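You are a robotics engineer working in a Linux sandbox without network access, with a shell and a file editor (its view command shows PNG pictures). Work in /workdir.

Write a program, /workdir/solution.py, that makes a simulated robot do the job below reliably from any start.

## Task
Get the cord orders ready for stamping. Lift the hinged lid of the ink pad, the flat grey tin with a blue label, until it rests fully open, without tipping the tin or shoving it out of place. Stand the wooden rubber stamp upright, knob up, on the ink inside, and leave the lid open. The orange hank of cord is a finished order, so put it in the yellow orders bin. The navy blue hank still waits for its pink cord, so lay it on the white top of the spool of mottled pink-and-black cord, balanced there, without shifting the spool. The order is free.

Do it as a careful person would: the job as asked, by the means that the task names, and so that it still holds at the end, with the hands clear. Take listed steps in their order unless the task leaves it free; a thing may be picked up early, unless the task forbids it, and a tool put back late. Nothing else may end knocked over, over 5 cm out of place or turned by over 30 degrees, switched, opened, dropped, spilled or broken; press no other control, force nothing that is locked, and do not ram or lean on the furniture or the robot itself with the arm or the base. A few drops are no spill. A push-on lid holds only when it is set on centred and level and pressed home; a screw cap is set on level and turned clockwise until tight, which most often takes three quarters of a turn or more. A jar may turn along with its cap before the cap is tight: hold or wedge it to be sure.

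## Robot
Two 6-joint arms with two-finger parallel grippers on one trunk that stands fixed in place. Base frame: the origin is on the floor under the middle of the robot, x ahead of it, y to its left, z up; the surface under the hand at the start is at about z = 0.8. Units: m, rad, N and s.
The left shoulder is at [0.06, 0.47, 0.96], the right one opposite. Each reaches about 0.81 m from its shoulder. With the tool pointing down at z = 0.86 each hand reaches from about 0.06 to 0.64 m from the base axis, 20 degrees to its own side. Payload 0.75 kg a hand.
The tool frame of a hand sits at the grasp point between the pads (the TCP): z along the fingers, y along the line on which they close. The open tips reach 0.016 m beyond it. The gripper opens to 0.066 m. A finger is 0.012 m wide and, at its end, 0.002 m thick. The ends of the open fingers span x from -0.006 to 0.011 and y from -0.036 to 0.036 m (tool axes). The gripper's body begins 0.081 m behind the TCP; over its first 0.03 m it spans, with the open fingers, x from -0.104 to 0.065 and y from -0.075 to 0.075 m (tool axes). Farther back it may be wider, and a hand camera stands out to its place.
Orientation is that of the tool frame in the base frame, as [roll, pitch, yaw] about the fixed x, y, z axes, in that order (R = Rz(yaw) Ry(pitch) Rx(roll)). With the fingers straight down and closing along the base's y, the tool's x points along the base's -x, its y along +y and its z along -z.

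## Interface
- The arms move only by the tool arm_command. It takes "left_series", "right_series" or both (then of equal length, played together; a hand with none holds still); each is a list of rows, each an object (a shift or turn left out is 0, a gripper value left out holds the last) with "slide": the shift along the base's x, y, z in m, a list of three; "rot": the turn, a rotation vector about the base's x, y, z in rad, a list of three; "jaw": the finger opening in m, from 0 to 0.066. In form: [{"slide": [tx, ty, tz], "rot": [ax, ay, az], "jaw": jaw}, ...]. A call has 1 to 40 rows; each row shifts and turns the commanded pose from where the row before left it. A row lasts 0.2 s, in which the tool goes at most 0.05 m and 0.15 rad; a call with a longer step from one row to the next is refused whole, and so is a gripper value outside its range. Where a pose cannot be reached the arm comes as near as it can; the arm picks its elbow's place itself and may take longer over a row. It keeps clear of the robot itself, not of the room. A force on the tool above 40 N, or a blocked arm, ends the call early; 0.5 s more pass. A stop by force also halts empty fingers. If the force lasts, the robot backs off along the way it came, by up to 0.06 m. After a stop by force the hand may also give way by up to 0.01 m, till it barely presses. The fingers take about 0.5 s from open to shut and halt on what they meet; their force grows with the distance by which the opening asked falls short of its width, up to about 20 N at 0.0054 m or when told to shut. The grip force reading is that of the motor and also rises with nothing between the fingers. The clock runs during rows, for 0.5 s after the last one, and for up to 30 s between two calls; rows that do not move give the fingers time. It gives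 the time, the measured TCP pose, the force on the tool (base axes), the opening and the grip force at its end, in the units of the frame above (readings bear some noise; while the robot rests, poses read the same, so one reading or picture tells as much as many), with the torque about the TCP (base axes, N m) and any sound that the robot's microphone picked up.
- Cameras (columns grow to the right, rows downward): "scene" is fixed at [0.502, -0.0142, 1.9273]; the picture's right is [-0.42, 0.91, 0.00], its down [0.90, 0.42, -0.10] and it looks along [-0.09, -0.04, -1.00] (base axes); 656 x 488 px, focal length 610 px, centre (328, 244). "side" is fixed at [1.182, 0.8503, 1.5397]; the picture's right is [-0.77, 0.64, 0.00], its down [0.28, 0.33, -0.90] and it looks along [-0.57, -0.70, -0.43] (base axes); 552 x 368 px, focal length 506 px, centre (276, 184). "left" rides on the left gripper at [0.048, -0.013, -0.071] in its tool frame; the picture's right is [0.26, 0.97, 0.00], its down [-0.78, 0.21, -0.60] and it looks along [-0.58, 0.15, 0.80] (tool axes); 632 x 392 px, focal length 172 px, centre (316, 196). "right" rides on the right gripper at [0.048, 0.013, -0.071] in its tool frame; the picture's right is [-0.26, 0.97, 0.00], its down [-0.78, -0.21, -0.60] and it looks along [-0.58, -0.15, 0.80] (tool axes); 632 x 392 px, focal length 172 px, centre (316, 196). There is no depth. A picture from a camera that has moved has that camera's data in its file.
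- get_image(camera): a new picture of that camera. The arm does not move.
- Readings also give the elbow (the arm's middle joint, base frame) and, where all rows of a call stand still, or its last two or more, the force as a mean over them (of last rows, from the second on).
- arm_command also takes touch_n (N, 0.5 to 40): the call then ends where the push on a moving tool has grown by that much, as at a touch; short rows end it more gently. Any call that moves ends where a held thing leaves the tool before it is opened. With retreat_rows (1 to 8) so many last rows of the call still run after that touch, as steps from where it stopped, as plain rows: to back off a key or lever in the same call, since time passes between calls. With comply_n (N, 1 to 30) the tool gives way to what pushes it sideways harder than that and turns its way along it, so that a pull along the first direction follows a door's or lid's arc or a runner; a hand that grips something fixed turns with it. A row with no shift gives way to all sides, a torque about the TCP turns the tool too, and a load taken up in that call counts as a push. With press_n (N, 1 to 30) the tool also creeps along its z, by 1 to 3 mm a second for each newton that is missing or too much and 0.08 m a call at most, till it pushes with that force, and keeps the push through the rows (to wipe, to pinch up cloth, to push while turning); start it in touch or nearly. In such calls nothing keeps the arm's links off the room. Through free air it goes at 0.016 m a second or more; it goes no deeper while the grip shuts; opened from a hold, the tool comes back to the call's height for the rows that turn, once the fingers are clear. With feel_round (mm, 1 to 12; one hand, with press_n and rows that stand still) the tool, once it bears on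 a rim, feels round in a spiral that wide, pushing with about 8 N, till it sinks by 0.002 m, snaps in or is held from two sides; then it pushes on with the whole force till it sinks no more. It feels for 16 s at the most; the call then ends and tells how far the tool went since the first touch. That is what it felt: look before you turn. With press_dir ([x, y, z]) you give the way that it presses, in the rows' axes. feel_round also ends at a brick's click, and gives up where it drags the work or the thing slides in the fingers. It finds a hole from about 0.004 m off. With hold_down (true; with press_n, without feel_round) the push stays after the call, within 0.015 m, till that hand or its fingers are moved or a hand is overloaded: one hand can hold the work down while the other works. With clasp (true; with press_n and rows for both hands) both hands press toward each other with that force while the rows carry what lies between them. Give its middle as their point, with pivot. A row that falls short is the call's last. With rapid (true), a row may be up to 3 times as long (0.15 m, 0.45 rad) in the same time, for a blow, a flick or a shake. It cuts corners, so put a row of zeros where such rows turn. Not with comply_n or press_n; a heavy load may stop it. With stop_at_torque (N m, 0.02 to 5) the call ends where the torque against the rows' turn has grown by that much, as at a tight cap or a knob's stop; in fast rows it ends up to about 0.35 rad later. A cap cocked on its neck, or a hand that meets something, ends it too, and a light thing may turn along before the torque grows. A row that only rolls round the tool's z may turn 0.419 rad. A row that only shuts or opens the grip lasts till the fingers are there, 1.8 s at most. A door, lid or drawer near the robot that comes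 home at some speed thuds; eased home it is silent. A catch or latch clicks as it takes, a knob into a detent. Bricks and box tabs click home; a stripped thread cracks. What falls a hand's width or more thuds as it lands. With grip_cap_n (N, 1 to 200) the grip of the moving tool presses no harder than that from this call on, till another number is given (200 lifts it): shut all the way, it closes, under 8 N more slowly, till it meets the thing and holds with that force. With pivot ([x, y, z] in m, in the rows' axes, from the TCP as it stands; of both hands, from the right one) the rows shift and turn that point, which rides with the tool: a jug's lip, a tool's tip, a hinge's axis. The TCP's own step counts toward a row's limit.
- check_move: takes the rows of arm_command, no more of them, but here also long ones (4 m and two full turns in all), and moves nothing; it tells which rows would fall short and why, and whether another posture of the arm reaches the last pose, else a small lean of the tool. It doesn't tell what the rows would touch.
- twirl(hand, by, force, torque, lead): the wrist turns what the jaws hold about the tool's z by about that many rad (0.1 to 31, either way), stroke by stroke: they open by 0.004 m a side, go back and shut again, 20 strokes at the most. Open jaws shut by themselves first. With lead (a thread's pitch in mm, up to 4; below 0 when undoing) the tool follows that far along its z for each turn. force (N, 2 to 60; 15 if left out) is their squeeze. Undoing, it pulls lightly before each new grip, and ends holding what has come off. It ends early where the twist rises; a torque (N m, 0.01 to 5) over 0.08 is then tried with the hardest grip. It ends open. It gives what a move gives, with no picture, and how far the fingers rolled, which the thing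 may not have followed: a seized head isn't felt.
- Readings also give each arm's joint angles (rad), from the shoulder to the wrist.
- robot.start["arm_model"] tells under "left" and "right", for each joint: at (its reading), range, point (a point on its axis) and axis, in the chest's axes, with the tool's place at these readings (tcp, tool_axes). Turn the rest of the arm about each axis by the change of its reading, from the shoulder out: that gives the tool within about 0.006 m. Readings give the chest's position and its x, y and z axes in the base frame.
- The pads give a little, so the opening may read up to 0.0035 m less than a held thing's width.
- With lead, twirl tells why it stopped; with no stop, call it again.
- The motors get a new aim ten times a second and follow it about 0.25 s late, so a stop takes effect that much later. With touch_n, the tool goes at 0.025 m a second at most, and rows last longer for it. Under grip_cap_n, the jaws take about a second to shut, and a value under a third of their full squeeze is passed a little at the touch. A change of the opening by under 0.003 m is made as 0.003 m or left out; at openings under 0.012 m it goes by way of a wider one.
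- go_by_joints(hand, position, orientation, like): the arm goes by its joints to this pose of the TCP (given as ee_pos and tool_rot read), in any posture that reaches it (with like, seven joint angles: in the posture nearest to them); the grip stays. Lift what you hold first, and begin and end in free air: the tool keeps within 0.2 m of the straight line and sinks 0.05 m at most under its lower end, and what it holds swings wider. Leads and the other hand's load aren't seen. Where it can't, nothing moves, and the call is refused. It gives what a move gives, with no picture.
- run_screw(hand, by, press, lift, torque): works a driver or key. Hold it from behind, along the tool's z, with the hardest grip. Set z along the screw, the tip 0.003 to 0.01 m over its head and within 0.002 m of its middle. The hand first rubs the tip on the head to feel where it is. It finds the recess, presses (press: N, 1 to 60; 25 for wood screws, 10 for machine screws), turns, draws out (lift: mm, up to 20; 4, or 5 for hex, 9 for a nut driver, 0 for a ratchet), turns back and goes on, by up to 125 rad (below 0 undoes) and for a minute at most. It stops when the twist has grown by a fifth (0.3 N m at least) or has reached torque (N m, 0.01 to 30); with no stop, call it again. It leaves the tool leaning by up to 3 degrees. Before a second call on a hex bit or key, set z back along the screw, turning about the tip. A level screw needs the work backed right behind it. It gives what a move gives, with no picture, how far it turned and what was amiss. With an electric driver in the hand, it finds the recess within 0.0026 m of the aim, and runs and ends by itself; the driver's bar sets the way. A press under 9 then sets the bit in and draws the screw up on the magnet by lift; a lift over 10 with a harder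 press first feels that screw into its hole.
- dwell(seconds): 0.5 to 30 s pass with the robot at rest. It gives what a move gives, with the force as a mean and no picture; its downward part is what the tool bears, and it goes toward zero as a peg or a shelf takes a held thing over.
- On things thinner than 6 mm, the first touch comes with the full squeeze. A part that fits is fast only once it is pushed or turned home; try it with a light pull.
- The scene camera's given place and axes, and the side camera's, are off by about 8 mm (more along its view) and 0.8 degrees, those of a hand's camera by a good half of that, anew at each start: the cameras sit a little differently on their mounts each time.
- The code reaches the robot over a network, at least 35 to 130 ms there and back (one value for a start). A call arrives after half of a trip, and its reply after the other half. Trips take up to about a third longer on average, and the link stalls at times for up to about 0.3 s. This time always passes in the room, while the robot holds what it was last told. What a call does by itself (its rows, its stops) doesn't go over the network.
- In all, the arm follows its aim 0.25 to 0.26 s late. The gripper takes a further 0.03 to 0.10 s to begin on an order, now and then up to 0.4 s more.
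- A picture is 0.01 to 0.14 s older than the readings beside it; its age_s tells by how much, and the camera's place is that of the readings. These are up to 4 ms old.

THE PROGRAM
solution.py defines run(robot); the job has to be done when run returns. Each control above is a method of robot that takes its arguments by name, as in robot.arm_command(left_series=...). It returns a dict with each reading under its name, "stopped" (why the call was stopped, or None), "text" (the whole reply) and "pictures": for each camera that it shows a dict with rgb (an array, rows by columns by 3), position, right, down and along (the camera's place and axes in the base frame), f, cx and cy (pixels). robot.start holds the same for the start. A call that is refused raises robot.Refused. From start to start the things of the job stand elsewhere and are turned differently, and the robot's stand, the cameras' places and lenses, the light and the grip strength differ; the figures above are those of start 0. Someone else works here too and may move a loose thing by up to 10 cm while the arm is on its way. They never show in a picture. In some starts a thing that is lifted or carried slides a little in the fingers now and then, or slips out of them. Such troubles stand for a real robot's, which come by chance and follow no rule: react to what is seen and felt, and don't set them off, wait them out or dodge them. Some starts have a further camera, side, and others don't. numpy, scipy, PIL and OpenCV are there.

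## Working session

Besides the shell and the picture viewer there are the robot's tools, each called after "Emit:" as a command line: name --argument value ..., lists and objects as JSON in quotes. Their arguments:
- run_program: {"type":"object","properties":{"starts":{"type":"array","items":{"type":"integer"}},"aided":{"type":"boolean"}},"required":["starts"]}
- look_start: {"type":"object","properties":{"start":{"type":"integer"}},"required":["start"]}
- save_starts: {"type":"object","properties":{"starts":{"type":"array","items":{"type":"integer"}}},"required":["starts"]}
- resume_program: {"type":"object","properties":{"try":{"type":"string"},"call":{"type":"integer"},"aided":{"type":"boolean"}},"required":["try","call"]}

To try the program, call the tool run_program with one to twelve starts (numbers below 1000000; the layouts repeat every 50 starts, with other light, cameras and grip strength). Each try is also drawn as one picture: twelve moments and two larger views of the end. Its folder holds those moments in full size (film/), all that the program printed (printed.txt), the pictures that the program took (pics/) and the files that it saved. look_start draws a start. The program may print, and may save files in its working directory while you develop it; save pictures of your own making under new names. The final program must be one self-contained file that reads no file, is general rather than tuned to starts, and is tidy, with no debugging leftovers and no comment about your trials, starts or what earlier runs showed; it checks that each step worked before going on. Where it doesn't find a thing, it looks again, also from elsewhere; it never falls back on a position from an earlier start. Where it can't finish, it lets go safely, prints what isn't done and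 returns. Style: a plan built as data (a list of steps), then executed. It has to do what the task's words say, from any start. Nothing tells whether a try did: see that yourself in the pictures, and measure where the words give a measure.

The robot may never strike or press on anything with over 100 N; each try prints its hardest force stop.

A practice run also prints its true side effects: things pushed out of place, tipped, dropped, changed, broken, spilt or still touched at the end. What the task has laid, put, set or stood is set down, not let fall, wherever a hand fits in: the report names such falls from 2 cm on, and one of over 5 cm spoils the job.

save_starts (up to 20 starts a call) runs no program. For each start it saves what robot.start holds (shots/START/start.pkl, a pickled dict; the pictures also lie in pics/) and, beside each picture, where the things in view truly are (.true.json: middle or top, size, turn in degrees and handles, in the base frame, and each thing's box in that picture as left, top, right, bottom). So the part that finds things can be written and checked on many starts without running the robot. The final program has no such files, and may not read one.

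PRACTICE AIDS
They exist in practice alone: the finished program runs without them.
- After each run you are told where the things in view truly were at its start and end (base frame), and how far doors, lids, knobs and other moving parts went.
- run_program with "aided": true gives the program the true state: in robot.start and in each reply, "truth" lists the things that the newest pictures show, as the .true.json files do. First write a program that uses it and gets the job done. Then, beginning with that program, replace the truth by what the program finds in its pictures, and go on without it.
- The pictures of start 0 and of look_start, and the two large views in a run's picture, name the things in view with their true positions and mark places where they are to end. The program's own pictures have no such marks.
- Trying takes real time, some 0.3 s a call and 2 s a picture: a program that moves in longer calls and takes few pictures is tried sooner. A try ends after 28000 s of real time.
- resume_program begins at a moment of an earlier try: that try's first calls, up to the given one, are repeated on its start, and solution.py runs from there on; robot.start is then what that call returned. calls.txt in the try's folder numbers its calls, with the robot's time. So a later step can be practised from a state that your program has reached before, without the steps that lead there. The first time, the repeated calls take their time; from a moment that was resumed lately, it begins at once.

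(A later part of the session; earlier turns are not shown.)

Emit:
run_program --starts '[515,516,517,519,520,521,522,523,524,525,526,528]'

```text
start 515: the program ran to its end; ended at 259 s after 141 calls; force stops 0; side effects: none; picture: runs/046_start515/film.png
truly, at the start (base frame, m): ink pad's lid middle [0.409, -0.049, 0.818], turned to -0.0 degrees (shut 0.0, open 130.0); rubber stamp middle [0.4, 0.101, 0.839], turned 5.0 degrees; ink pad middle [0.406, -0.046, 0.808], turned 47.0 degrees; orange hank of cord middle [0.415, -0.187, 0.815], turned -42.0 degrees; order bin middle [0.648, -0.314, 0.862], turned -84.0 degrees; navy blue hank of cord middle [0.405, 0.277, 0.815], turned 69.0 degrees; pink camouflage cord spool middle [0.556, -0.031, 0.859], turned 138.0 degrees; white cord spool middle [0.597, 0.116, 0.856], turned -90.0 degrees
truly, at the end (base frame, m): ink pad's lid middle [0.358, 0.0, 0.849], turned to 130.0 degrees (shut 0.0, open 130.0); rubber stamp middle [0.401, -0.043, 0.853], turned 46.0 degrees; ink pad middle [0.403, -0.044, 0.808], turned 46.0 degrees; orange hank of cord middle [0.623, -0.314, 0.819], turned 5.0 degrees; order bin middle [0.649, -0.313, 0.863], turned -84.0 degrees; navy blue hank of cord middle [0.558, -0.037, 0.93], turned -58.0 degrees; pink camouflage cord spool middle [0.558, -0.033, 0.859], turned 138.0 degrees; scale's ON key middle [0.563, -0.535, 0.838], slid to -0.0 (shut 0.0, open 0.004); scale's ZERO key middle [0.563, -0.563, 0.838], slid to -0.0 (shut 0.0, open 0.004); scale's gram and metre key middle [0.563, -0.591, 0.838], slid to -0.0 (shut 0.0, open 0.004)
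truly, parts that move: ink pad's lid turns from 0 (shut) to 130 (open) degrees: -0 at the start, -0 to 130 on the way, 130 at the end; scale's ON key slides from 0 (shut) to 4 (open) mm: -0 at the start, -0 to -0 on the way, -0 at the end; scale's ZERO key slides from 0 (shut) to 4 (open) mm: -0 at the start, -0 to -0 on the way, -0 at the end; scale's gram and metre key slides from 0 (shut) to 4 (open) mm: -0 at the start, -0 to -0 on the way, -0 at the end; scale pan slides from -2 (shut) to 8 (open) mm: -0 at the start, -0 to -0 on the way, -0 at the end
All done.

start 516: the program ran to its end; ended at 260 s after 124 calls; force stops 0; side effects: none; picture: runs/046_start516/film.png
truly, at the start (base frame, m): ink pad's lid middle [0.414, 0.01, 0.818], turned to -0.0 degrees (shut 0.0, open 130.0); rubber stamp middle [0.337, 0.137, 0.839], turned 100.0 degrees; ink pad middle [0.419, 0.008, 0.808], turned -110.0 degrees; orange hank of cord middle [0.278, -0.173, 0.815], turned -22.0 degrees; order bin middle [0.541, -0.207, 0.862], turned 95.0 degrees; navy blue hank of cord middle [0.332, 0.252, 0.815], turned -146.0 degrees; pink camouflage cord spool middle [0.55, -0.045, 0.859], turned -17.0 degrees; white cord spool middle [0.597, 0.216, 0.856], turned -90.0 degrees
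truly, at the end (base frame, m): ink pad's lid middle [0.48, -0.014, 0.849], turned to 130.0 degrees (shut 0.0, open 130.0); rubber stamp middle [0.415, 0.009, 0.853], turned 69.0 degrees; ink pad middle [0.421, 0.007, 0.808], turned -110.0 degrees; orange hank of cord middle [0.533, -0.203, 0.819], turned 5.0 degrees; order bin middle [0.541, -0.207, 0.863], turned 95.0 degrees; navy blue hank of cord middle [0.552, -0.046, 0.93], turned -44.0 degrees; pink camouflage cord spool middle [0.551, -0.047, 0.859], turned -17.0 degrees; scale's ZERO key middle [0.563, -0.463, 0.838], slid to -0.0 (shut 0.0, open 0.004); scale's gram and metre key middle [0.563, -0.491, 0.838], slid to -0.0 (shut 0.0, open 0.004); scale's ON key middle [0.563, -0.435, 0.838], slid to -0.0 (shut 0.0, open 0.004)
truly, parts that move: ink pad's lid turns from 0 (shut) to 130 (open) degrees: -0 at the start, -0 to 130 on the way, 130 at the end; scale's ZERO key slides from 0 (shut) to 4 (open) mm: -0 at the start, -0 to -0 on the way, -0 at the end; scale's gram and metre key slides from 0 (shut) to 4 (open) mm: -0 at the start, -0 to -0 on the way, -0 at the end; scale's ON key slides from 0 (shut) to 4 (open) mm: -0 at the start, -0 to -0 on the way, -0 at the end; scale pan slides from -2 (shut) to 8 (open) mm: -0 at the start, -0 to -0 on the way, -0 at the end
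All done.

start 517: the program ran to its end; ended at 289 s after 145 calls; force stops 0; side effects: none; picture: runs/046_start517/film.png
truly, at the start (base frame, m): ink pad's lid middle [0.424, 0.13, 0.818], turned to -0.0 degrees (shut 0.0, open 130.0); rubber stamp middle [0.372, 0.28, 0.839], turned 108.0 degrees; ink pad middle [0.419, 0.128, 0.808], turned 109.0 degrees; orange hank of cord middle [0.419, -0.138, 0.815], turned 88.0 degrees; order bin middle [0.611, -0.167, 0.862], turned 89.0 degrees; navy blue hank of cord middle [0.385, 0.387, 0.815], turned 13.0 degrees; pink camouflage cord spool middle [0.593, 0.06, 0.859], turned 34.0 degrees
truly, at the end (base frame, m): ink pad's lid middle [0.352, 0.107, 0.849], turned to 130.0 degrees (shut 0.0, open 130.0); rubber stamp middle [0.411, 0.128, 0.853], turned 109.0 degrees; ink pad middle [0.412, 0.127, 0.808], turned 109.0 degrees; orange hank of cord middle [0.568, -0.17, 0.819], turned -1.0 degrees; order bin middle [0.612, -0.167, 0.863], turned 89.0 degrees; navy blue hank of cord middle [0.583, 0.05, 0.93], turned 134.0 degrees; pink camouflage cord spool middle [0.592, 0.059, 0.859], turned 34.0 degrees
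truly, parts that move: ink pad's lid turns from 0 (shut) to 130 (open) degrees: -0 at the start, -0 to 130 on the way, 130 at the end; scale's ON key slides from 0 (shut) to 4 (open) mm: -0 at the start, -0 to -0 on the way, -0 at the end; scale's ZERO key slides from 0 (shut) to 4 (open) mm: -0 at the start, -0 to -0 on the way, -0 at the end; scale's gram and metre key slides from 0 (shut) to 4 (open) mm: -0 at the start, -0 to -0 on the way, -0 at the end; scale pan slides from -2 (shut) to 8 (open) mm: -0 at the start, -0 to -0 on the way, -0 at the end
Setback: the orange may have been moved
All done.

start 519: the program ran to its end; ended at 260 s after 137 calls; force stops 0; side effects: none; picture: runs/046_start519/film.png
truly, at the start (base frame, m): ink pad's lid middle [0.407, 0.02, 0.818], turned to -0.0 degrees (shut 0.0, open 130.0); rubber stamp middle [0.347, 0.136, 0.839], turned 36.0 degrees; ink pad middle [0.406, 0.015, 0.808], turned 167.0 degrees; orange hank of cord middle [0.42, -0.247, 0.815], turned -124.0 degrees; order bin middle [0.613, -0.273, 0.862], turned -85.0 degrees; navy blue hank of cord middle [0.536, 0.329, 0.815], turned 11.0 degrees; pink camouflage cord spool middle [0.608, -0.023, 0.859], turned -140.0 degrees
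truly, at the end (base frame, m): ink pad's lid middle [0.392, -0.05, 0.849], turned to 130.0 degrees (shut 0.0, open 130.0); rubber stamp middle [0.404, 0.01, 0.853], turned -10.0 degrees; ink pad middle [0.406, 0.012, 0.808], turned 166.0 degrees; orange hank of cord middle [0.586, -0.277, 0.819], turned -175.0 degrees; order bin middle [0.613, -0.273, 0.863], turned -85.0 degrees; navy blue hank of cord middle [0.609, -0.025, 0.93], turned -40.0 degrees; pink camouflage cord spool middle [0.608, -0.023, 0.859], turned -140.0 degrees
truly, parts that move: ink pad's lid turns from 0 (shut) to 130 (open) degrees: -0 at the start, -0 to 130 on the way, 130 at the end; scale's ON key slides from 0 (shut) to 4 (open) mm: -0 at the start, -0 to -0 on the way, -0 at the end; scale's ZERO key slides from 0 (shut) to 4 (open) mm: -0 at the start, -0 to -0 on the way, -0 at the end; scale's gram and metre key slides from 0 (shut) to 4 (open) mm: -0 at the start, -0 to -0 on the way, -0 at the end; scale pan slides from -2 (shut) to 8 (open) mm: -0 at the start, -0 to -0 on the way, -0 at the end
All done.

start 520: the program ran to its end; ended at 252 s after 128 calls; force stops 0; side effects: none; picture: runs/046_start520/film.png
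truly, at the start (base frame, m): ink pad's lid middle [0.43, 0.016, 0.818], turned to -0.0 degrees (shut 0.0, open 130.0); rubber stamp middle [0.31, 0.168, 0.839], turned -23.0 degrees; ink pad middle [0.435, 0.019, 0.808], turned -56.0 degrees; orange hank of cord middle [0.397, -0.226, 0.815], turned -112.0 degrees; order bin middle [0.581, -0.295, 0.862], turned -93.0 degrees; navy blue hank of cord middle [0.46, 0.324, 0.815], turned 168.0 degrees; pink camouflage cord spool middle [0.564, -0.028, 0.859], turned 90.0 degrees; pink camouflage cord end middle [0.513, -0.006, 0.804]; white cord spool middle [0.597, 0.166, 0.856], turned -90.0 degrees
truly, at the end (base frame, m): ink pad's lid middle [0.49, 0.056, 0.849], turned to 130.0 degrees (shut 0.0, open 130.0); rubber stamp middle [0.435, 0.023, 0.853], turned -57.0 degrees; ink pad middle [0.437, 0.02, 0.808], turned -56.0 degrees; orange hank of cord middle [0.579, -0.298, 0.819], turned 178.0 degrees; order bin middle [0.582, -0.295, 0.863], turned -93.0 degrees; navy blue hank of cord middle [0.56, -0.023, 0.93], turned 120.0 degrees; pink camouflage cord spool middle [0.564, -0.029, 0.859], turned 90.0 degrees; scale's ON key middle [0.563, -0.485, 0.838], slid to -0.0 (shut 0.0, open 0.004); scale's ZERO key middle [0.563, -0.513, 0.838], slid to -0.0 (shut 0.0, open 0.004); scale's gram and metre key middle [0.563, -0.541, 0.838], slid to -0.0 (shut 0.0, open 0.004)
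truly, parts that move: ink pad's lid turns from 0 (shut) to 130 (open) degrees: -0 at the start, -0 to 130 on the way, 130 at the end; scale's ON key slides from 0 (shut) to 4 (open) mm: -0 at the start, -0 to -0 on the way, -0 at the end; scale's ZERO key slides from 0 (shut) to 4 (open) mm: -0 at the start, -0 to -0 on the way, -0 at the end; scale's gram and metre key slides from 0 (shut) to 4 (open) mm: -0 at the start, -0 to -0 on the way, -0 at the end; scale pan slides from -2 (shut) to 8 (open) mm: -0 at the start, -0 to -0 on the way, -0 at the end
All done.

start 521: the program ran to its end; ended at 255 s after 131 calls; force stops 0; side effects: none; picture: runs/046_start521/film.png
truly, at the start (base frame, m): ink pad's lid middle [0.347, -0.071, 0.818], turned to -0.0 degrees (shut 0.0, open 130.0); rubber stamp middle [0.42, 0.197, 0.839], turned 4.0 degrees; ink pad middle [0.345, -0.066, 0.808], turned 27.0 degrees; orange hank of cord middle [0.515, -0.076, 0.815], turned -48.0 degrees; order bin middle [0.55, -0.23, 0.862], turned -90.0 degrees; navy blue hank of cord middle [0.315, 0.258, 0.815], turned -77.0 degrees; pink camouflage cord spool middle [0.546, 0.07, 0.859], turned -38.0 degrees
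truly, at the end (base frame, m): ink pad's lid middle [0.317, -0.009, 0.849], turned to 130.0 degrees (shut 0.0, open 130.0); rubber stamp middle [0.344, -0.067, 0.853], turned 26.0 degrees; ink pad middle [0.345, -0.065, 0.808], turned 27.0 degrees; orange hank of cord middle [0.551, -0.234, 0.819], turned -2.0 degrees; order bin middle [0.551, -0.23, 0.863], turned -90.0 degrees; navy blue hank of cord middle [0.55, 0.065, 0.93], turned -35.0 degrees; pink camouflage cord spool middle [0.546, 0.07, 0.859], turned -38.0 degrees; scale's ZERO key middle [0.563, -0.463, 0.838], slid to -0.0 (shut 0.0, open 0.004); scale's gram and metre key middle [0.563, -0.491, 0.838], slid to -0.0 (shut 0.0, open 0.004); scale's ON key middle [0.563, -0.435, 0.838], slid to -0.0 (shut 0.0, open 0.004)
truly, parts that move: ink pad's lid turns from 0 (shut) to 130 (open) degrees: -0 at the start, -0 to 130 on the way, 130 at the end; scale's ZERO key slides from 0 (shut) to 4 (open) mm: -0 at the start, -0 to -0 on the way, -0 at the end; scale's gram and metre key slides from 0 (shut) to 4 (open) mm: -0 at the start, -0 to -0 on the way, -0 at the end; scale's ON key slides from 0 (shut) to 4 (open) mm: -0 at the start, -0 to -0 on the way, -0 at the end; scale pan slides from -2 (shut) to 8 (open) mm: -0 at the start, -0 to -0 on the way, -0 at the end
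Setback: the navy may have been moved
All done.

start 522: the program ran to its end; ended at 253 s after 125 calls; force stops 0; side effects: none; picture: runs/046_start522/film.png
truly, at the start (base frame, m): ink pad's lid middle [0.413, 0.053, 0.818], turned to -0.0 degrees (shut 0.0, open 130.0); rubber stamp middle [0.292, 0.19, 0.839], turned -55.0 degrees; ink pad middle [0.413, 0.058, 0.808], turned -2.0 degrees; orange hank of cord middle [0.279, -0.05, 0.815], turned -35.0 degrees; order bin middle [0.528, -0.202, 0.862], turned -89.0 degrees; navy blue hank of cord middle [0.312, 0.384, 0.815], turned -135.0 degrees; pink camouflage cord spool middle [0.568, 0.061, 0.859], turned 14.0 degrees; white cord spool middle [0.597, 0.266, 0.856], turned -90.0 degrees; pink camouflage cord end middle [0.577, 0.116, 0.804]
truly, at the end (base frame, m): ink pad's lid middle [0.415, 0.123, 0.849], turned to 130.0 degrees (shut 0.0, open 130.0); rubber stamp middle [0.41, 0.058, 0.853], turned -3.0 degrees; ink pad middle [0.413, 0.06, 0.808], turned -2.0 degrees; orange hank of cord middle [0.521, -0.205, 0.819], turned 0.0 degrees; order bin middle [0.528, -0.202, 0.863], turned -89.0 degrees; navy blue hank of cord middle [0.568, 0.065, 0.93], turned -59.0 degrees; pink camouflage cord spool middle [0.568, 0.061, 0.859], turned 14.0 degrees; scale's gram and metre key middle [0.563, -0.441, 0.838], slid to -0.0 (shut 0.0, open 0.004); scale's ZERO key middle [0.563, -0.413, 0.838], slid to -0.0 (shut 0.0, open 0.004); scale's ON key middle [0.563, -0.385, 0.838], slid to -0.0 (shut 0.0, open 0.004)
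truly, parts that move: ink pad's lid turns from 0 (shut) to 130 (open) degrees: -0 at the start, -0 to 130 on the way, 130 at the end; scale's gram and metre key slides from 0 (shut) to 4 (open) mm: -0 at the start, -0 to -0 on the way, -0 at the end; scale's ZERO key slides from 0 (shut) to 4 (open) mm: -0 at the start, -0 to -0 on the way, -0 at the end; scale's ON key slides from 0 (shut) to 4 (open) mm: -0 at the start, -0 to -0 on the way, -0 at the end; scale pan slides from -2 (shut) to 8 (open) mm: -0 at the start, -0 to -0 on the way, -0 at the end
All done.

start 523: the program ran to its end; ended at 286 s after 151 calls; force stops 0; side effects: none; picture: runs/046_start523/film.png
truly, at the start (base frame, m): ink pad's lid middle [0.399, 0.026, 0.818], turned to -0.0 degrees (shut 0.0, open 130.0); rubber stamp middle [0.309, 0.137, 0.839], turned -5.0 degrees; ink pad middle [0.394, 0.024, 0.808], turned 103.0 degrees; orange hank of cord middle [0.303, -0.141, 0.815], turned -43.0 degrees; order bin middle [0.604, -0.148, 0.862], turned -70.0 degrees; navy blue hank of cord middle [0.364, 0.314, 0.815], turned -96.0 degrees; pink camouflage cord spool middle [0.55, 0.141, 0.859], turned -99.0 degrees; white cord spool middle [0.597, 0.266, 0.856], turned -90.0 degrees
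truly, at the end (base frame, m): ink pad's lid middle [0.327, 0.008, 0.849], turned to 130.0 degrees (shut 0.0, open 130.0); rubber stamp middle [0.387, 0.02, 0.853], turned -77.0 degrees; ink pad middle [0.389, 0.023, 0.808], turned 103.0 degrees; orange hank of cord middle [0.576, -0.163, 0.819], turned 23.0 degrees; order bin middle [0.607, -0.146, 0.863], turned -69.0 degrees; navy blue hank of cord middle [0.549, 0.145, 0.93], turned 170.0 degrees; pink camouflage cord spool middle [0.55, 0.141, 0.859], turned -100.0 degrees; scale's gram and metre key middle [0.563, -0.441, 0.838], slid to -0.0 (shut 0.0, open 0.004); scale's ZERO key middle [0.563, -0.413, 0.838], slid to -0.0 (shut 0.0, open 0.004); scale's ON key middle [0.563, -0.385, 0.838], slid to -0.0 (shut 0.0, open 0.004)
truly, parts that move: ink pad's lid turns from 0 (shut) to 130 (open) degrees: -0 at the start, -0 to 130 on the way, 130 at the end; scale's gram and metre key slides from 0 (shut) to 4 (open) mm: -0 at the start, -0 to -0 on the way, -0 at the end; scale's ZERO key slides from 0 (shut) to 4 (open) mm: -0 at the start, -0 to -0 on the way, -0 at the end; scale's ON key slides from 0 (shut) to 4 (open) mm: -0 at the start, -0 to -0 on the way, -0 at the end; scale pan slides from -2 (shut) to 8 (open) mm: -0 at the start, -0 to -0 on the way, -0 at the end
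All done.

start 524: the program ran to its end; ended at 236 s after 118 calls; force stops 0; side effects: none; picture: runs/046_start524/film.png
truly, at the start (base frame, m): ink pad's lid middle [0.374, -0.025, 0.818], turned to -0.0 degrees (shut 0.0, open 130.0); rubber stamp middle [0.284, 0.133, 0.839], turned -60.0 degrees; ink pad middle [0.379, -0.028, 0.808], turned -122.0 degrees; orange hank of cord middle [0.334, -0.264, 0.815], turned 177.0 degrees; order bin middle [0.572, -0.299, 0.862], turned -90.0 degrees; navy blue hank of cord middle [0.428, 0.123, 0.815], turned -136.0 degrees; pink camouflage cord spool middle [0.543, -0.104, 0.859], turned -87.0 degrees; white cord spool middle [0.597, 0.166, 0.856], turned -90.0 degrees; pink camouflage cord end middle [0.596, -0.123, 0.804]
truly, at the end (base frame, m): ink pad's lid middle [0.435, -0.062, 0.849], turned to 129.9 degrees (shut 0.0, open 130.0); rubber stamp middle [0.377, -0.029, 0.853], turned -122.0 degrees; ink pad middle [0.381, -0.029, 0.808], turned -122.0 degrees; orange hank of cord middle [0.565, -0.3, 0.819], turned -180.0 degrees; order bin middle [0.575, -0.298, 0.863], turned -90.0 degrees; navy blue hank of cord middle [0.541, -0.105, 0.93], turned 178.0 degrees; pink camouflage cord spool middle [0.543, -0.104, 0.859], turned -87.0 degrees; scale's ON key middle [0.563, -0.485, 0.838], slid to -0.0 (shut 0.0, open 0.004); scale's ZERO key middle [0.563, -0.513, 0.838], slid to -0.0 (shut 0.0, open 0.004); scale's gram and metre key middle [0.563, -0.541, 0.838], slid to -0.0 (shut 0.0, open 0.004)
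truly, parts that move: ink pad's lid turns from 0 (shut) to 130 (open) degrees: -0 at the start, -0 to 130 on the way, 129.9 at the end; scale's ON key slides from 0 (shut) to 4 (open) mm: -0 at the start, -0 to -0 on the way, -0 at the end; scale's ZERO key slides from 0 (shut) to 4 (open) mm: -0 at the start, -0 to -0 on the way, -0 at the end; scale's gram and metre key slides from 0 (shut) to 4 (open) mm: -0 at the start, -0 to -0 on the way, -0 at the end; scale pan slides from -2 (shut) to 8 (open) mm: -0 at the start, -0 to -0 on the way, -0 at the end
All done.

start 525: the program ran to its end; ended at 256 s after 128 calls; force stops 0; side effects: none; picture: runs/046_start525/film.png
truly, at the start (base frame, m): ink pad's lid middle [0.463, -0.043, 0.818], turned to -0.0 degrees (shut 0.0, open 130.0); rubber stamp middle [0.323, 0.103, 0.839], turned -69.0 degrees; ink pad middle [0.461, -0.048, 0.808], turned 159.0 degrees; orange hank of cord middle [0.39, -0.186, 0.815], turned 159.0 degrees; order bin middle [0.634, -0.291, 0.862], turned -72.0 degrees; navy blue hank of cord middle [0.395, 0.146, 0.815], turned -79.0 degrees; pink camouflage cord spool middle [0.603, -0.021, 0.859], turned -88.0 degrees; white cord spool middle [0.597, 0.116, 0.856], turned -90.0 degrees
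truly, at the end (base frame, m): ink pad's lid middle [0.44, -0.105, 0.849], turned to 130.0 degrees (shut 0.0, open 130.0); rubber stamp middle [0.459, -0.045, 0.853], turned -20.0 degrees; ink pad middle [0.462, -0.046, 0.808], turned 159.0 degrees; orange hank of cord middle [0.603, -0.3, 0.819], turned -162.0 degrees; order bin middle [0.634, -0.291, 0.863], turned -72.0 degrees; navy blue hank of cord middle [0.608, -0.022, 0.93], turned -43.0 degrees; pink camouflage cord spool middle [0.603, -0.021, 0.859], turned -88.0 degrees; scale's ON key middle [0.563, -0.535, 0.838], slid to -0.0 (shut 0.0, open 0.004); scale's ZERO key middle [0.563, -0.563, 0.838], slid to -0.0 (shut 0.0, open 0.004); scale's gram and metre key middle [0.563, -0.591, 0.838], slid to -0.0 (shut 0.0, open 0.004)
truly, parts that move: ink pad's lid turns from 0 (shut) to 130 (open) degrees: -0 at the start, -0 to 130 on the way, 130 at the end; scale's ON key slides from 0 (shut) to 4 (open) mm: -0 at the start, -0 to -0 on the way, -0 at the end; scale's ZERO key slides from 0 (shut) to 4 (open) mm: -0 at the start, -0 to -0 on the way, -0 at the end; scale's gram and metre key slides from 0 (shut) to 4 (open) mm: -0 at the start, -0 to -0 on the way, -0 at the end; scale pan slides from -2 (shut) to 8 (open) mm: -0 at the start, -0 to -0 on the way, -0 at the end
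All done.

start 526: the program ran to its end; ended at 390 s after 186 calls; force stops 0; side effects: none; picture: runs/046_start526/film.png
truly, at the start (base frame, m): ink pad's lid middle [0.465, -0.032, 0.818], turned to -0.0 degrees (shut 0.0, open 130.0); rubber stamp middle [0.513, 0.087, 0.839], turned -118.0 degrees; ink pad middle [0.465, -0.027, 0.808], turned 6.0 degrees; orange hank of cord middle [0.412, -0.267, 0.815], turned -83.0 degrees; order bin middle [0.592, -0.264, 0.862], turned 98.0 degrees; navy blue hank of cord middle [0.507, 0.209, 0.815], turned -53.0 degrees; pink camouflage cord spool middle [0.621, -0.064, 0.859], turned 146.0 degrees
truly, at the end (base frame, m): ink pad's lid middle [0.462, 0.041, 0.849], turned to 129.8 degrees (shut 0.0, open 130.0); rubber stamp middle [0.462, -0.024, 0.853], turned -177.0 degrees; ink pad middle [0.465, -0.022, 0.808], turned 3.0 degrees; orange hank of cord middle [0.57, -0.26, 0.819], turned 9.0 degrees; order bin middle [0.594, -0.261, 0.863], turned 98.0 degrees; navy blue hank of cord middle [0.619, -0.066, 0.93], turned -160.0 degrees; pink camouflage cord spool middle [0.621, -0.064, 0.859], turned 146.0 degrees
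truly, parts that move: ink pad's lid turns from 0 (shut) to 130 (open) degrees: -0 at the start, -0 to 130 on the way, 129.8 at the end; scale's ON key slides from 0 (shut) to 4 (open) mm: -0 at the start, -0 to -0 on the way, -0 at the end; scale's ZERO key slides from 0 (shut) to 4 (open) mm: -0 at the start, -0 to -0 on the way, -0 at the end; scale's gram and metre key slides from 0 (shut) to 4 (open) mm: -0 at the start, -0 to -0 on the way, -0 at the end; scale pan slides from -2 (shut) to 8 (open) mm: -0 at the start, -0 to -0 on the way, -0 at the end
Setback: the orange is not where it was seen
All done.

start 528: the program ran to its end; ended at 247 s after 118 calls; force stops 0; side effects: none; picture: runs/046_start528/film.png
truly, at the start (base frame, m): ink pad's lid middle [0.435, 0.063, 0.818], turned to -0.0 degrees (shut 0.0, open 130.0); rubber stamp middle [0.457, 0.243, 0.839], turned 1.0 degrees; ink pad middle [0.432, 0.058, 0.808], turned 143.0 degrees; orange hank of cord middle [0.305, -0.046, 0.815], turned 175.0 degrees; order bin middle [0.521, -0.171, 0.862], turned -97.0 degrees; navy blue hank of cord middle [0.328, 0.345, 0.815], turned 106.0 degrees; pink camouflage cord spool middle [0.603, 0.126, 0.859], turned -5.0 degrees; white cord spool middle [0.597, 0.266, 0.856], turned -90.0 degrees
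truly, at the end (base frame, m): ink pad's lid middle [0.392, 0.006, 0.849], turned to 129.8 degrees (shut 0.0, open 130.0); rubber stamp middle [0.433, 0.059, 0.853], turned -38.0 degrees; ink pad middle [0.431, 0.056, 0.808], turned 142.0 degrees; orange hank of cord middle [0.498, -0.162, 0.819], turned 169.0 degrees; order bin middle [0.521, -0.171, 0.863], turned -97.0 degrees; navy blue hank of cord middle [0.603, 0.119, 0.93], turned 139.0 degrees; pink camouflage cord spool middle [0.605, 0.123, 0.859], turned -5.0 degrees; scale's gram and metre key middle [0.563, -0.441, 0.838], slid to -0.0 (shut 0.0, open 0.004); scale's ZERO key middle [0.563, -0.413, 0.838], slid to -0.0 (shut 0.0, open 0.004); scale's ON key middle [0.563, -0.385, 0.838], slid to -0.0 (shut 0.0, open 0.004)
truly, parts that move: ink pad's lid turns from 0 (shut) to 130 (open) degrees: -0 at the start, -0 to 129.8 on the way, 129.8 at the end; scale's gram and metre key slides from 0 (shut) to 4 (open) mm: -0 at the start, -0 to -0 on the way, -0 at the end; scale's ZERO key slides from 0 (shut) to 4 (open) mm: -0 at the start, -0 to -0 on the way, -0 at the end; scale's ON key slides from 0 (shut) to 4 (open) mm: -0 at the start, -0 to -0 on the way, -0 at the end; scale pan slides from -2 (shut) to 8 (open) mm: -0 at the start, -0 to -0 on the way, -0 at the end
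All done.
```

Emit:
run_program --starts '[629,630,631,632,634,635,636,637,638,641,643]'

```text
start 629: the program ran to its end; ended at 248 s after 115 calls; force stops 0; side effects: none; picture: runs/047_start629/film.png
truly, at the start (base frame, m): ink pad's lid middle [0.41, 0.073, 0.818], turned to -0.0 degrees (shut 0.0, open 130.0); rubber stamp middle [0.298, 0.261, 0.839], turned 66.0 degrees; ink pad middle [0.408, 0.068, 0.808], turned 165.0 degrees; orange hank of cord middle [0.329, -0.105, 0.815], turned -143.0 degrees; order bin middle [0.566, -0.233, 0.862], turned 82.0 degrees; navy blue hank of cord middle [0.486, 0.269, 0.815], turned -95.0 degrees; pink camouflage cord spool middle [0.559, -0.045, 0.859], turned 80.0 degrees; pink camouflage cord end middle [0.512, -0.015, 0.804]; white cord spool middle [0.597, 0.216, 0.856], turned -90.0 degrees
truly, at the end (base frame, m): ink pad's lid middle [0.391, 0.005, 0.849], turned to 130.0 degrees (shut 0.0, open 130.0); rubber stamp middle [0.405, 0.069, 0.853], turned -15.0 degrees; ink pad middle [0.408, 0.066, 0.808], turned 165.0 degrees; orange hank of cord middle [0.549, -0.234, 0.819], turned 170.0 degrees; order bin middle [0.566, -0.233, 0.863], turned 82.0 degrees; navy blue hank of cord middle [0.555, -0.04, 0.93], turned -42.0 degrees; pink camouflage cord spool middle [0.559, -0.045, 0.859], turned 80.0 degrees; scale's ZERO key middle [0.563, -0.463, 0.838], slid to -0.0 (shut 0.0, open 0.004); scale's gram and metre key middle [0.563, -0.491, 0.838], slid to -0.0 (shut 0.0, open 0.004); scale's ON key middle [0.563, -0.435, 0.838], slid to -0.0 (shut 0.0, open 0.004)
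truly, parts that move: ink pad's lid turns from 0 (shut) to 130 (open) degrees: -0 at the start, -0 to 130 on the way, 130 at the end; scale's ZERO key slides from 0 (shut) to 4 (open) mm: -0 at the start, -0 to -0 on the way, -0 at the end; scale's gram and metre key slides from 0 (shut) to 4 (open) mm: -0 at the start, -0 to -0 on the way, -0 at the end; scale's ON key slides from 0 (shut) to 4 (open) mm: -0 at the start, -0 to -0 on the way, -0 at the end; scale pan slides from -2 (shut) to 8 (open) mm: -0 at the start, -0 to -0 on the way, -0 at the end
All done.

start 630: the program ran to its end; ended at 364 s after 170 calls; force stops 0; side effects: none; picture: runs/047_start630/film.png
truly, at the start (base frame, m): ink pad's lid middle [0.424, -0.058, 0.818], turned to -0.0 degrees (shut 0.0, open 130.0); rubber stamp middle [0.332, 0.061, 0.839], turned 160.0 degrees; ink pad middle [0.429, -0.057, 0.808], turned -81.0 degrees; orange hank of cord middle [0.279, -0.17, 0.815], turned -68.0 degrees; order bin middle [0.55, -0.33, 0.862], turned -90.0 degrees; navy blue hank of cord middle [0.369, 0.237, 0.815], turned -23.0 degrees; pink camouflage cord spool middle [0.601, -0.064, 0.859], turned -173.0 degrees; white cord spool middle [0.597, 0.116, 0.856], turned -90.0 degrees; pink camouflage cord end middle [0.585, -0.118, 0.804]
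truly, at the end (base frame, m): ink pad's lid middle [0.49, -0.045, 0.849], turned to 130.0 degrees (shut 0.0, open 130.0); rubber stamp middle [0.427, -0.061, 0.853], turned -78.0 degrees; ink pad middle [0.429, -0.058, 0.808], turned -78.0 degrees; orange hank of cord middle [0.56, -0.335, 0.819], turned 177.0 degrees; order bin middle [0.55, -0.33, 0.863], turned -90.0 degrees; navy blue hank of cord middle [0.606, -0.064, 0.93], turned -180.0 degrees; pink camouflage cord spool middle [0.601, -0.064, 0.859], turned -173.0 degrees; scale's ON key middle [0.563, -0.535, 0.838], slid to -0.0 (shut 0.0, open 0.004); scale's ZERO key middle [0.563, -0.563, 0.838], slid to -0.0 (shut 0.0, open 0.004); scale's gram and metre key middle [0.563, -0.591, 0.838], slid to -0.0 (shut 0.0, open 0.004)
truly, parts that move: ink pad's lid turns from 0 (shut) to 130 (open) degrees: -0 at the start, -0 to 130 on the way, 130 at the end; scale's ON key slides from 0 (shut) to 4 (open) mm: -0 at the start, -0 to -0 on the way, -0 at the end; scale's ZERO key slides from 0 (shut) to 4 (open) mm: -0 at the start, -0 to -0 on the way, -0 at the end; scale's gram and metre key slides from 0 (shut) to 4 (open) mm: -0 at the start, -0 to -0 on the way, -0 at the end; scale pan slides from -2 (shut) to 8 (open) mm: -0 at the start, -0 to -0 on the way, -0 at the end
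Setback: the navy is not where it was seen
All done.

start 631: the program ran to its end; ended at 287 s after 129 calls; force stops 0; side effects: none; picture: runs/047_start631/film.png
truly, at the start (base frame, m): ink pad's lid middle [0.27, 0.021, 0.818], turned to -0.0 degrees (shut 0.0, open 130.0); rubber stamp middle [0.371, 0.177, 0.839], turned -58.0 degrees; ink pad middle [0.269, 0.026, 0.808], turned 10.0 degrees; orange hank of cord middle [0.373, -0.105, 0.815], turned 45.0 degrees; order bin middle [0.62, -0.234, 0.862], turned 97.0 degrees; navy blue hank of cord middle [0.311, 0.302, 0.815], turned 94.0 degrees; pink camouflage cord spool middle [0.596, 0.091, 0.859], turned 176.0 degrees; white cord spool middle [0.597, 0.216, 0.856], turned -90.0 degrees; pink camouflage cord end middle [0.57, 0.041, 0.804]
truly, at the end (base frame, m): ink pad's lid middle [0.258, 0.091, 0.849], turned to 130.0 degrees (shut 0.0, open 130.0); rubber stamp middle [0.269, 0.028, 0.853], turned 10.0 degrees; ink pad middle [0.268, 0.029, 0.808], turned 9.0 degrees; orange hank of cord middle [0.595, -0.24, 0.819], turned 8.0 degrees; order bin middle [0.62, -0.234, 0.863], turned 97.0 degrees; navy blue hank of cord middle [0.593, 0.088, 0.93], turned 139.0 degrees; pink camouflage cord spool middle [0.596, 0.091, 0.859], turned 176.0 degrees; scale's ZERO key middle [0.563, -0.463, 0.838], slid to -0.0 (shut 0.0, open 0.004); scale's gram and metre key middle [0.563, -0.491, 0.838], slid to -0.0 (shut 0.0, open 0.004); scale's ON key middle [0.563, -0.435, 0.838], slid to -0.0 (shut 0.0, open 0.004)
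truly, parts that move: ink pad's lid turns from 0 (shut) to 130 (open) degrees: -0 at the start, -0 to 130 on the way, 130 at the end; scale's ZERO key slides from 0 (shut) to 4 (open) mm: -0 at the start, -0 to -0 on the way, -0 at the end; scale's gram and metre key slides from 0 (shut) to 4 (open) mm: -0 at the start, -0 to -0 on the way, -0 at the end; scale's ON key slides from 0 (shut) to 4 (open) mm: -0 at the start, -0 to -0 on the way, -0 at the end; scale pan slides from -2 (shut) to 8 (open) mm: -0 at the start, -0 to -0 on the way, -0 at the end
Setback: the orange may have been moved
Setback: the orange may have been moved
All done.

start 632: the program ran to its end; ended at 247 s after 123 calls; force stops 0; side effects: none; picture: runs/047_start632/film.png
truly, at the start (base frame, m): ink pad's lid middle [0.413, -0.043, 0.818], turned to -0.0 degrees (shut 0.0, open 130.0); rubber stamp middle [0.278, 0.206, 0.839], turned -59.0 degrees; ink pad middle [0.413, -0.048, 0.808], turned 179.0 degrees; orange hank of cord middle [0.361, -0.187, 0.815], turned -171.0 degrees; order bin middle [0.597, -0.227, 0.862], turned -102.0 degrees; navy blue hank of cord middle [0.395, 0.178, 0.815], turned 85.0 degrees; pink camouflage cord spool middle [0.567, 0.075, 0.859], turned -121.0 degrees; white cord spool middle [0.597, 0.216, 0.856], turned -90.0 degrees; pink camouflage cord end middle [0.599, 0.029, 0.804]
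truly, at the end (base frame, m): ink pad's lid middle [0.415, -0.109, 0.849], turned to 130.0 degrees (shut 0.0, open 130.0); rubber stamp middle [0.412, -0.041, 0.853], turned 2.0 degrees; ink pad middle [0.413, -0.046, 0.808], turned -178.0 degrees; orange hank of cord middle [0.575, -0.221, 0.819], turned 167.0 degrees; order bin middle [0.597, -0.227, 0.863], turned -102.0 degrees; navy blue hank of cord middle [0.57, 0.072, 0.93], turned 142.0 degrees; pink camouflage cord spool middle [0.568, 0.074, 0.859], turned -121.0 degrees; scale's ZERO key middle [0.563, -0.463, 0.838], slid to -0.0 (shut 0.0, open 0.004); scale's gram and metre key middle [0.563, -0.491, 0.838], slid to -0.0 (shut 0.0, open 0.004); scale's ON key middle [0.563, -0.435, 0.838], slid to -0.0 (shut 0.0, open 0.004)
truly, parts that move: ink pad's lid turns from 0 (shut) to 130 (open) degrees: -0 at the start, -0 to 130 on the way, 130 at the end; scale's ZERO key slides from 0 (shut) to 4 (open) mm: -0 at the start, -0 to -0 on the way, -0 at the end; scale's gram and metre key slides from 0 (shut) to 4 (open) mm: -0 at the start, -0 to -0 on the way, -0 at the end; scale's ON key slides from 0 (shut) to 4 (open) mm: -0 at the start, -0 to -0 on the way, -0 at the end; scale pan slides from -2 (shut) to 8 (open) mm: -0 at the start, -0 to -0 on the way, -0 at the end
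All done.

start 634: the program ran to its end; ended at 247 s after 125 calls; force stops 0; side effects: none; picture: runs/047_start634/film.png
truly, at the start (base frame, m): ink pad's lid middle [0.326, -0.01, 0.818], turned to -0.0 degrees (shut 0.0, open 130.0); rubber stamp middle [0.482, 0.112, 0.839], turned 80.0 degrees; ink pad middle [0.329, -0.005, 0.808], turned -34.0 degrees; orange hank of cord middle [0.49, -0.01, 0.815], turned 99.0 degrees; order bin middle [0.55, -0.225, 0.862], turned -91.0 degrees; navy blue hank of cord middle [0.458, 0.318, 0.815], turned 4.0 degrees; pink camouflage cord spool middle [0.579, 0.094, 0.859], turned 81.0 degrees; pink camouflage cord end middle [0.525, 0.121, 0.804]; white cord spool middle [0.597, 0.216, 0.856], turned -90.0 degrees
truly, at the end (base frame, m): ink pad's lid middle [0.366, 0.045, 0.849], turned to 129.9 degrees (shut 0.0, open 130.0); rubber stamp middle [0.324, -0.005, 0.853], turned -36.0 degrees; ink pad middle [0.329, -0.006, 0.808], turned -36.0 degrees; orange hank of cord middle [0.544, -0.227, 0.819], turned 0.0 degrees; order bin middle [0.55, -0.225, 0.863], turned -91.0 degrees; navy blue hank of cord middle [0.582, 0.096, 0.93], turned -29.0 degrees; pink camouflage cord spool middle [0.579, 0.094, 0.859], turned 81.0 degrees; scale's ZERO key middle [0.563, -0.463, 0.838], slid to -0.0 (shut 0.0, open 0.004); scale's gram and metre key middle [0.563, -0.491, 0.838], slid to -0.0 (shut 0.0, open 0.004); scale's ON key middle [0.563, -0.435, 0.838], slid to -0.0 (shut 0.0, open 0.004)
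truly, parts that move: ink pad's lid turns from 0 (shut) to 130 (open) degrees: -0 at the start, -0 to 130 on the way, 129.9 at the end; scale's ZERO key slides from 0 (shut) to 4 (open) mm: -0 at the start, -0 to -0 on the way, -0 at the end; scale's gram and metre key slides from 0 (shut) to 4 (open) mm: -0 at the start, -0 to -0 on the way, -0 at the end; scale's ON key slides from 0 (shut) to 4 (open) mm: -0 at the start, -0 to -0 on the way, -0 at the end; scale pan slides from -2 (shut) to 8 (open) mm: -0 at the start, -0 to -0 on the way, -0 at the end
All done.

start 635: the program ran to its end; ended at 259 s after 128 calls; force stops 0; side effects: none; picture: runs/047_start635/film.png
truly, at the start (base frame, m): ink pad's lid middle [0.44, 0.05, 0.818], turned to -0.0 degrees (shut 0.0, open 130.0); rubber stamp middle [0.264, 0.11, 0.839], turned 69.0 degrees; ink pad middle [0.445, 0.048, 0.808], turned -102.0 degrees; orange hank of cord middle [0.283, -0.172, 0.815], turned -18.0 degrees; order bin middle [0.586, -0.267, 0.862], turned -88.0 degrees; navy blue hank of cord middle [0.353, 0.315, 0.815], turned 123.0 degrees; pink camouflage cord spool middle [0.59, -0.02, 0.859], turned 80.0 degrees; white cord spool middle [0.597, 0.166, 0.856], turned -90.0 degrees; pink camouflage cord end middle [0.543, 0.011, 0.804]
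truly, at the end (base frame, m): ink pad's lid middle [0.51, 0.034, 0.849], turned to 129.7 degrees (shut 0.0, open 130.0); rubber stamp middle [0.44, 0.053, 0.853], turned 75.0 degrees; ink pad middle [0.449, 0.048, 0.808], turned -103.0 degrees; orange hank of cord middle [0.561, -0.271, 0.819], turned 2.0 degrees; order bin middle [0.587, -0.267, 0.863], turned -88.0 degrees; navy blue hank of cord middle [0.583, -0.013, 0.93], turned -35.0 degrees; pink camouflage cord spool middle [0.59, -0.02, 0.859], turned 80.0 degrees; scale's ON key middle [0.563, -0.485, 0.838], slid to -0.0 (shut 0.0, open 0.004); scale's ZERO key middle [0.563, -0.513, 0.838], slid to -0.0 (shut 0.0, open 0.004); scale's gram and metre key middle [0.563, -0.541, 0.838], slid to -0.0 (shut 0.0, open 0.004)
truly, parts that move: ink pad's lid turns from 0 (shut) to 130 (open) degrees: -0 at the start, -0 to 130 on the way, 129.7 at the end; scale's ON key slides from 0 (shut) to 4 (open) mm: -0 at the start, -0 to -0 on the way, -0 at the end; scale's ZERO key slides from 0 (shut) to 4 (open) mm: -0 at the start, -0 to -0 on the way, -0 at the end; scale's gram and metre key slides from 0 (shut) to 4 (open) mm: -0 at the start, -0 to -0 on the way, -0 at the end; scale pan slides from -2 (shut) to 8 (open) mm: -0 at the start, -0 to -0 on the way, -0 at the end
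All done.

start 636: the program ran to its end; ended at 314 s after 147 calls; force stops 0; side effects: none; picture: runs/047_start636/film.png
truly, at the start (base frame, m): ink pad's lid middle [0.371, 0.177, 0.818], turned to -0.0 degrees (shut 0.0, open 130.0); rubber stamp middle [0.282, 0.155, 0.839], turned 88.0 degrees; ink pad middle [0.376, 0.18, 0.808], turned -57.0 degrees; orange hank of cord middle [0.356, -0.051, 0.815], turned 160.0 degrees; order bin middle [0.574, -0.156, 0.862], turned 99.0 degrees; navy blue hank of cord middle [0.496, 0.351, 0.815], turned -79.0 degrees; pink camouflage cord spool middle [0.555, 0.061, 0.859], turned -138.0 degrees; white cord spool middle [0.597, 0.266, 0.856], turned -90.0 degrees; pink camouflage cord end middle [0.573, 0.008, 0.804]
truly, at the end (base frame, m): ink pad's lid middle [0.43, 0.215, 0.849], turned to 130.0 degrees (shut 0.0, open 130.0); rubber stamp middle [0.374, 0.18, 0.853], turned 123.0 degrees; ink pad middle [0.377, 0.181, 0.808], turned -57.0 degrees; orange hank of cord middle [0.546, -0.164, 0.819], turned -171.0 degrees; order bin middle [0.575, -0.156, 0.863], turned 99.0 degrees; navy blue hank of cord middle [0.552, 0.06, 0.93], turned -42.0 degrees; pink camouflage cord spool middle [0.555, 0.061, 0.859], turned -138.0 degrees; scale's gram and metre key middle [0.563, -0.441, 0.838], slid to -0.0 (shut 0.0, open 0.004); scale's ZERO key middle [0.563, -0.413, 0.838], slid to -0.0 (shut 0.0, open 0.004); scale's ON key middle [0.563, -0.385, 0.838], slid to -0.0 (shut 0.0, open 0.004)
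truly, parts that move: ink pad's lid turns from 0 (shut) to 130 (open) degrees: -0 at the start, -0 to 130 on the way, 130 at the end; scale's gram and metre key slides from 0 (shut) to 4 (open) mm: -0 at the start, -0 to -0 on the way, -0 at the end; scale's ZERO key slides from 0 (shut) to 4 (open) mm: -0 at the start, -0 to -0 on the way, -0 at the end; scale's ON key slides from 0 (shut) to 4 (open) mm: -0 at the start, -0 to -0 on the way, -0 at the end; scale pan slides from -2 (shut) to 8 (open) mm: -0 at the start, -0 to -0 on the way, -0 at the end
Setback: the navy is not where it was seen
All done.

start 637: the program ran to its end; ended at 254 s after 129 calls; force stops 0; side effects: none; picture: runs/047_start637/film.png
truly, at the start (base frame, m): ink pad's lid middle [0.273, 0.082, 0.818], turned to -0.0 degrees (shut 0.0, open 130.0); rubber stamp middle [0.447, 0.204, 0.839], turned -148.0 degrees; ink pad middle [0.27, 0.079, 0.808], turned 138.0 degrees; orange hank of cord middle [0.272, -0.098, 0.815], turned -6.0 degrees; order bin middle [0.542, -0.242, 0.862], turned 91.0 degrees; navy blue hank of cord middle [0.318, 0.277, 0.815], turned -59.0 degrees; pink camouflage cord spool middle [0.558, -0.006, 0.859], turned -124.0 degrees; white cord spool middle [0.597, 0.216, 0.856], turned -90.0 degrees; pink camouflage cord end middle [0.588, -0.053, 0.804]
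truly, at the end (base frame, m): ink pad's lid middle [0.226, 0.026, 0.849], turned to 130.0 degrees (shut 0.0, open 130.0); rubber stamp middle [0.273, 0.077, 0.853], turned 139.0 degrees; ink pad middle [0.268, 0.073, 0.808], turned 139.0 degrees; orange hank of cord middle [0.534, -0.244, 0.819], turned 2.0 degrees; order bin middle [0.542, -0.242, 0.863], turned 91.0 degrees; navy blue hank of cord middle [0.562, -0.008, 0.93], turned -29.0 degrees; pink camouflage cord spool middle [0.558, -0.006, 0.859], turned -124.0 degrees; scale's ZERO key middle [0.563, -0.463, 0.838], slid to -0.0 (shut 0.0, open 0.004); scale's gram and metre key middle [0.563, -0.491, 0.838], slid to -0.0 (shut 0.0, open 0.004); scale's ON key middle [0.563, -0.435, 0.838], slid to -0.0 (shut 0.0, open 0.004)
truly, parts that move: ink pad's lid turns from 0 (shut) to 130 (open) degrees: -0 at the start, -0 to 130 on the way, 130 at the end; scale's ZERO key slides from 0 (shut) to 4 (open) mm: -0 at the start, -0 to -0 on the way, -0 at the end; scale's gram and metre key slides from 0 (shut) to 4 (open) mm: -0 at the start, -0 to -0 on the way, -0 at the end; scale's ON key slides from 0 (shut) to 4 (open) mm: -0 at the start, -0 to -0 on the way, -0 at the end; scale pan slides from -2 (shut) to 8 (open) mm: -0 at the start, -0 to -0 on the way, -0 at the end
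All done.

start 638: the program ran to its end; ended at 254 s after 132 calls; force stops 0; side effects: none; picture: runs/047_start638/film.png
truly, at the start (base frame, m): ink pad's lid middle [0.452, -0.001, 0.818], turned to -0.0 degrees (shut 0.0, open 130.0); rubber stamp middle [0.319, 0.107, 0.839], turned -94.0 degrees; ink pad middle [0.45, -0.006, 0.808], turned 157.0 degrees; orange hank of cord middle [0.42, -0.171, 0.815], turned 110.0 degrees; order bin middle [0.647, -0.21, 0.862], turned 98.0 degrees; navy blue hank of cord middle [0.489, 0.197, 0.815], turned 177.0 degrees; pink camouflage cord spool middle [0.623, 0.042, 0.859], turned 174.0 degrees
truly, at the end (base frame, m): ink pad's lid middle [0.425, -0.064, 0.849], turned to 130.0 degrees (shut 0.0, open 130.0); rubber stamp middle [0.449, -0.001, 0.853], turned -24.0 degrees; ink pad middle [0.45, -0.006, 0.808], turned 157.0 degrees; orange hank of cord middle [0.604, -0.218, 0.819], turned -172.0 degrees; order bin middle [0.647, -0.21, 0.863], turned 98.0 degrees; navy blue hank of cord middle [0.623, 0.041, 0.93], turned 143.0 degrees; pink camouflage cord spool middle [0.624, 0.042, 0.859], turned 174.0 degrees
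truly, parts that move: ink pad's lid turns from 0 (shut) to 130 (open) degrees: -0 at the start, -0 to 130 on the way, 130 at the end; scale's ON key slides from 0 (shut) to 4 (open) mm: -0 at the start, -0 to -0 on the way, -0 at the end; scale's ZERO key slides from 0 (shut) to 4 (open) mm: -0 at the start, -0 to -0 on the way, -0 at the end; scale's gram and metre key slides from 0 (shut) to 4 (open) mm: -0 at the start, -0 to -0 on the way, -0 at the end; scale pan slides from -2 (shut) to 8 (open) mm: -0 at the start, -0 to -0 on the way, -0 at the end
All done.

start 641: the program ran to its end; ended at 248 s after 123 calls; force stops 0; side effects: none; picture: runs/047_start641/film.png
truly, at the start (base frame, m): ink pad's lid middle [0.433, 0.141, 0.818], turned to -0.0 degrees (shut 0.0, open 130.0); rubber stamp middle [0.323, 0.215, 0.839], turned -110.0 degrees; ink pad middle [0.438, 0.144, 0.808], turned -63.0 degrees; orange hank of cord middle [0.313, -0.021, 0.815], turned 134.0 degrees; order bin middle [0.586, -0.131, 0.862], turned 157.0 degrees; navy blue hank of cord middle [0.453, 0.34, 0.815], turned 119.0 degrees; pink camouflage cord spool middle [0.615, 0.095, 0.859], turned -175.0 degrees; white cord spool middle [0.647, 0.266, 0.856], turned -90.0 degrees
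truly, at the end (base frame, m): ink pad's lid middle [0.496, 0.173, 0.849], turned to 130.0 degrees (shut 0.0, open 130.0); rubber stamp middle [0.436, 0.145, 0.853], turned -63.0 degrees; ink pad middle [0.44, 0.145, 0.808], turned -63.0 degrees; orange hank of cord middle [0.571, -0.155, 0.819], turned 67.0 degrees; order bin middle [0.588, -0.129, 0.863], turned 157.0 degrees; navy blue hank of cord middle [0.613, 0.094, 0.93], turned 139.0 degrees; pink camouflage cord spool middle [0.615, 0.095, 0.859], turned -175.0 degrees
truly, parts that move: ink pad's lid turns from 0 (shut) to 130 (open) degrees: -0 at the start, -0 to 130 on the way, 130 at the end; scale's ON key slides from 0 (shut) to 4 (open) mm: -0 at the start, -0 to -0 on the way, -0 at the end; scale's ZERO key slides from 0 (shut) to 4 (open) mm: -0 at the start, -0 to -0 on the way, -0 at the end; scale pan slides from -2 (shut) to 8 (open) mm: -0 at the start, -0 to -0 on the way, -0 at the end; scale's gram and metre key slides from 0 (shut) to 4 (open) mm: -0 at the start, -0 to -0 on the way, -0 at the end
All done.

start 643: the program ran to its end; ended at 257 s after 135 calls; force stops 0; side effects: none; picture: runs/047_start643/film.png
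truly, at the start (base frame, m): ink pad's lid middle [0.408, -0.04, 0.818], turned to -0.0 degrees (shut 0.0, open 130.0); rubber stamp middle [0.288, 0.086, 0.839], turned -1.0 degrees; ink pad middle [0.413, -0.04, 0.808], turned -91.0 degrees; orange hank of cord middle [0.275, -0.166, 0.815], turned 10.0 degrees; order bin middle [0.531, -0.219, 0.862], turned 98.0 degrees; navy blue hank of cord middle [0.431, 0.332, 0.815], turned 24.0 degrees; pink camouflage cord spool middle [0.597, 0.046, 0.859], turned 177.0 degrees; white cord spool middle [0.597, 0.216, 0.856], turned -90.0 degrees; pink camouflage cord end middle [0.572, -0.005, 0.804]
truly, at the end (base frame, m): ink pad's lid middle [0.476, -0.038, 0.849], turned to 130.0 degrees (shut 0.0, open 130.0); rubber stamp middle [0.411, -0.042, 0.853], turned -90.0 degrees; ink pad middle [0.413, -0.039, 0.808], turned -89.0 degrees; orange hank of cord middle [0.526, -0.223, 0.819], turned 8.0 degrees; order bin middle [0.532, -0.219, 0.863], turned 98.0 degrees; navy blue hank of cord middle [0.601, 0.044, 0.93], turned -43.0 degrees; pink camouflage cord spool middle [0.597, 0.046, 0.859], turned 177.0 degrees; scale's ZERO key middle [0.563, -0.463, 0.838], slid to -0.0 (shut 0.0, open 0.004); scale's gram and metre key middle [0.563, -0.491, 0.838], slid to -0.0 (shut 0.0, open 0.004); scale's ON key middle [0.563, -0.435, 0.838], slid to -0.0 (shut 0.0, open 0.004)
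truly, parts that move: ink pad's lid turns from 0 (shut) to 130 (open) degrees: -0 at the start, -0 to 130 on the way, 130 at the end; scale's ZERO key slides from 0 (shut) to 4 (open) mm: -0 at the start, -0 to -0 on the way, -0 at the end; scale's gram and metre key slides from 0 (shut) to 4 (open) mm: -0 at the start, -0 to -0 on the way, -0 at the end; scale's ON key slides from 0 (shut) to 4 (open) mm: -0 at the start, -0 to -0 on the way, -0 at the end; scale pan slides from -2 (shut) to 8 (open) mm: -0 at the start, -0 to -0 on the way, -0 at the end
All done.
```

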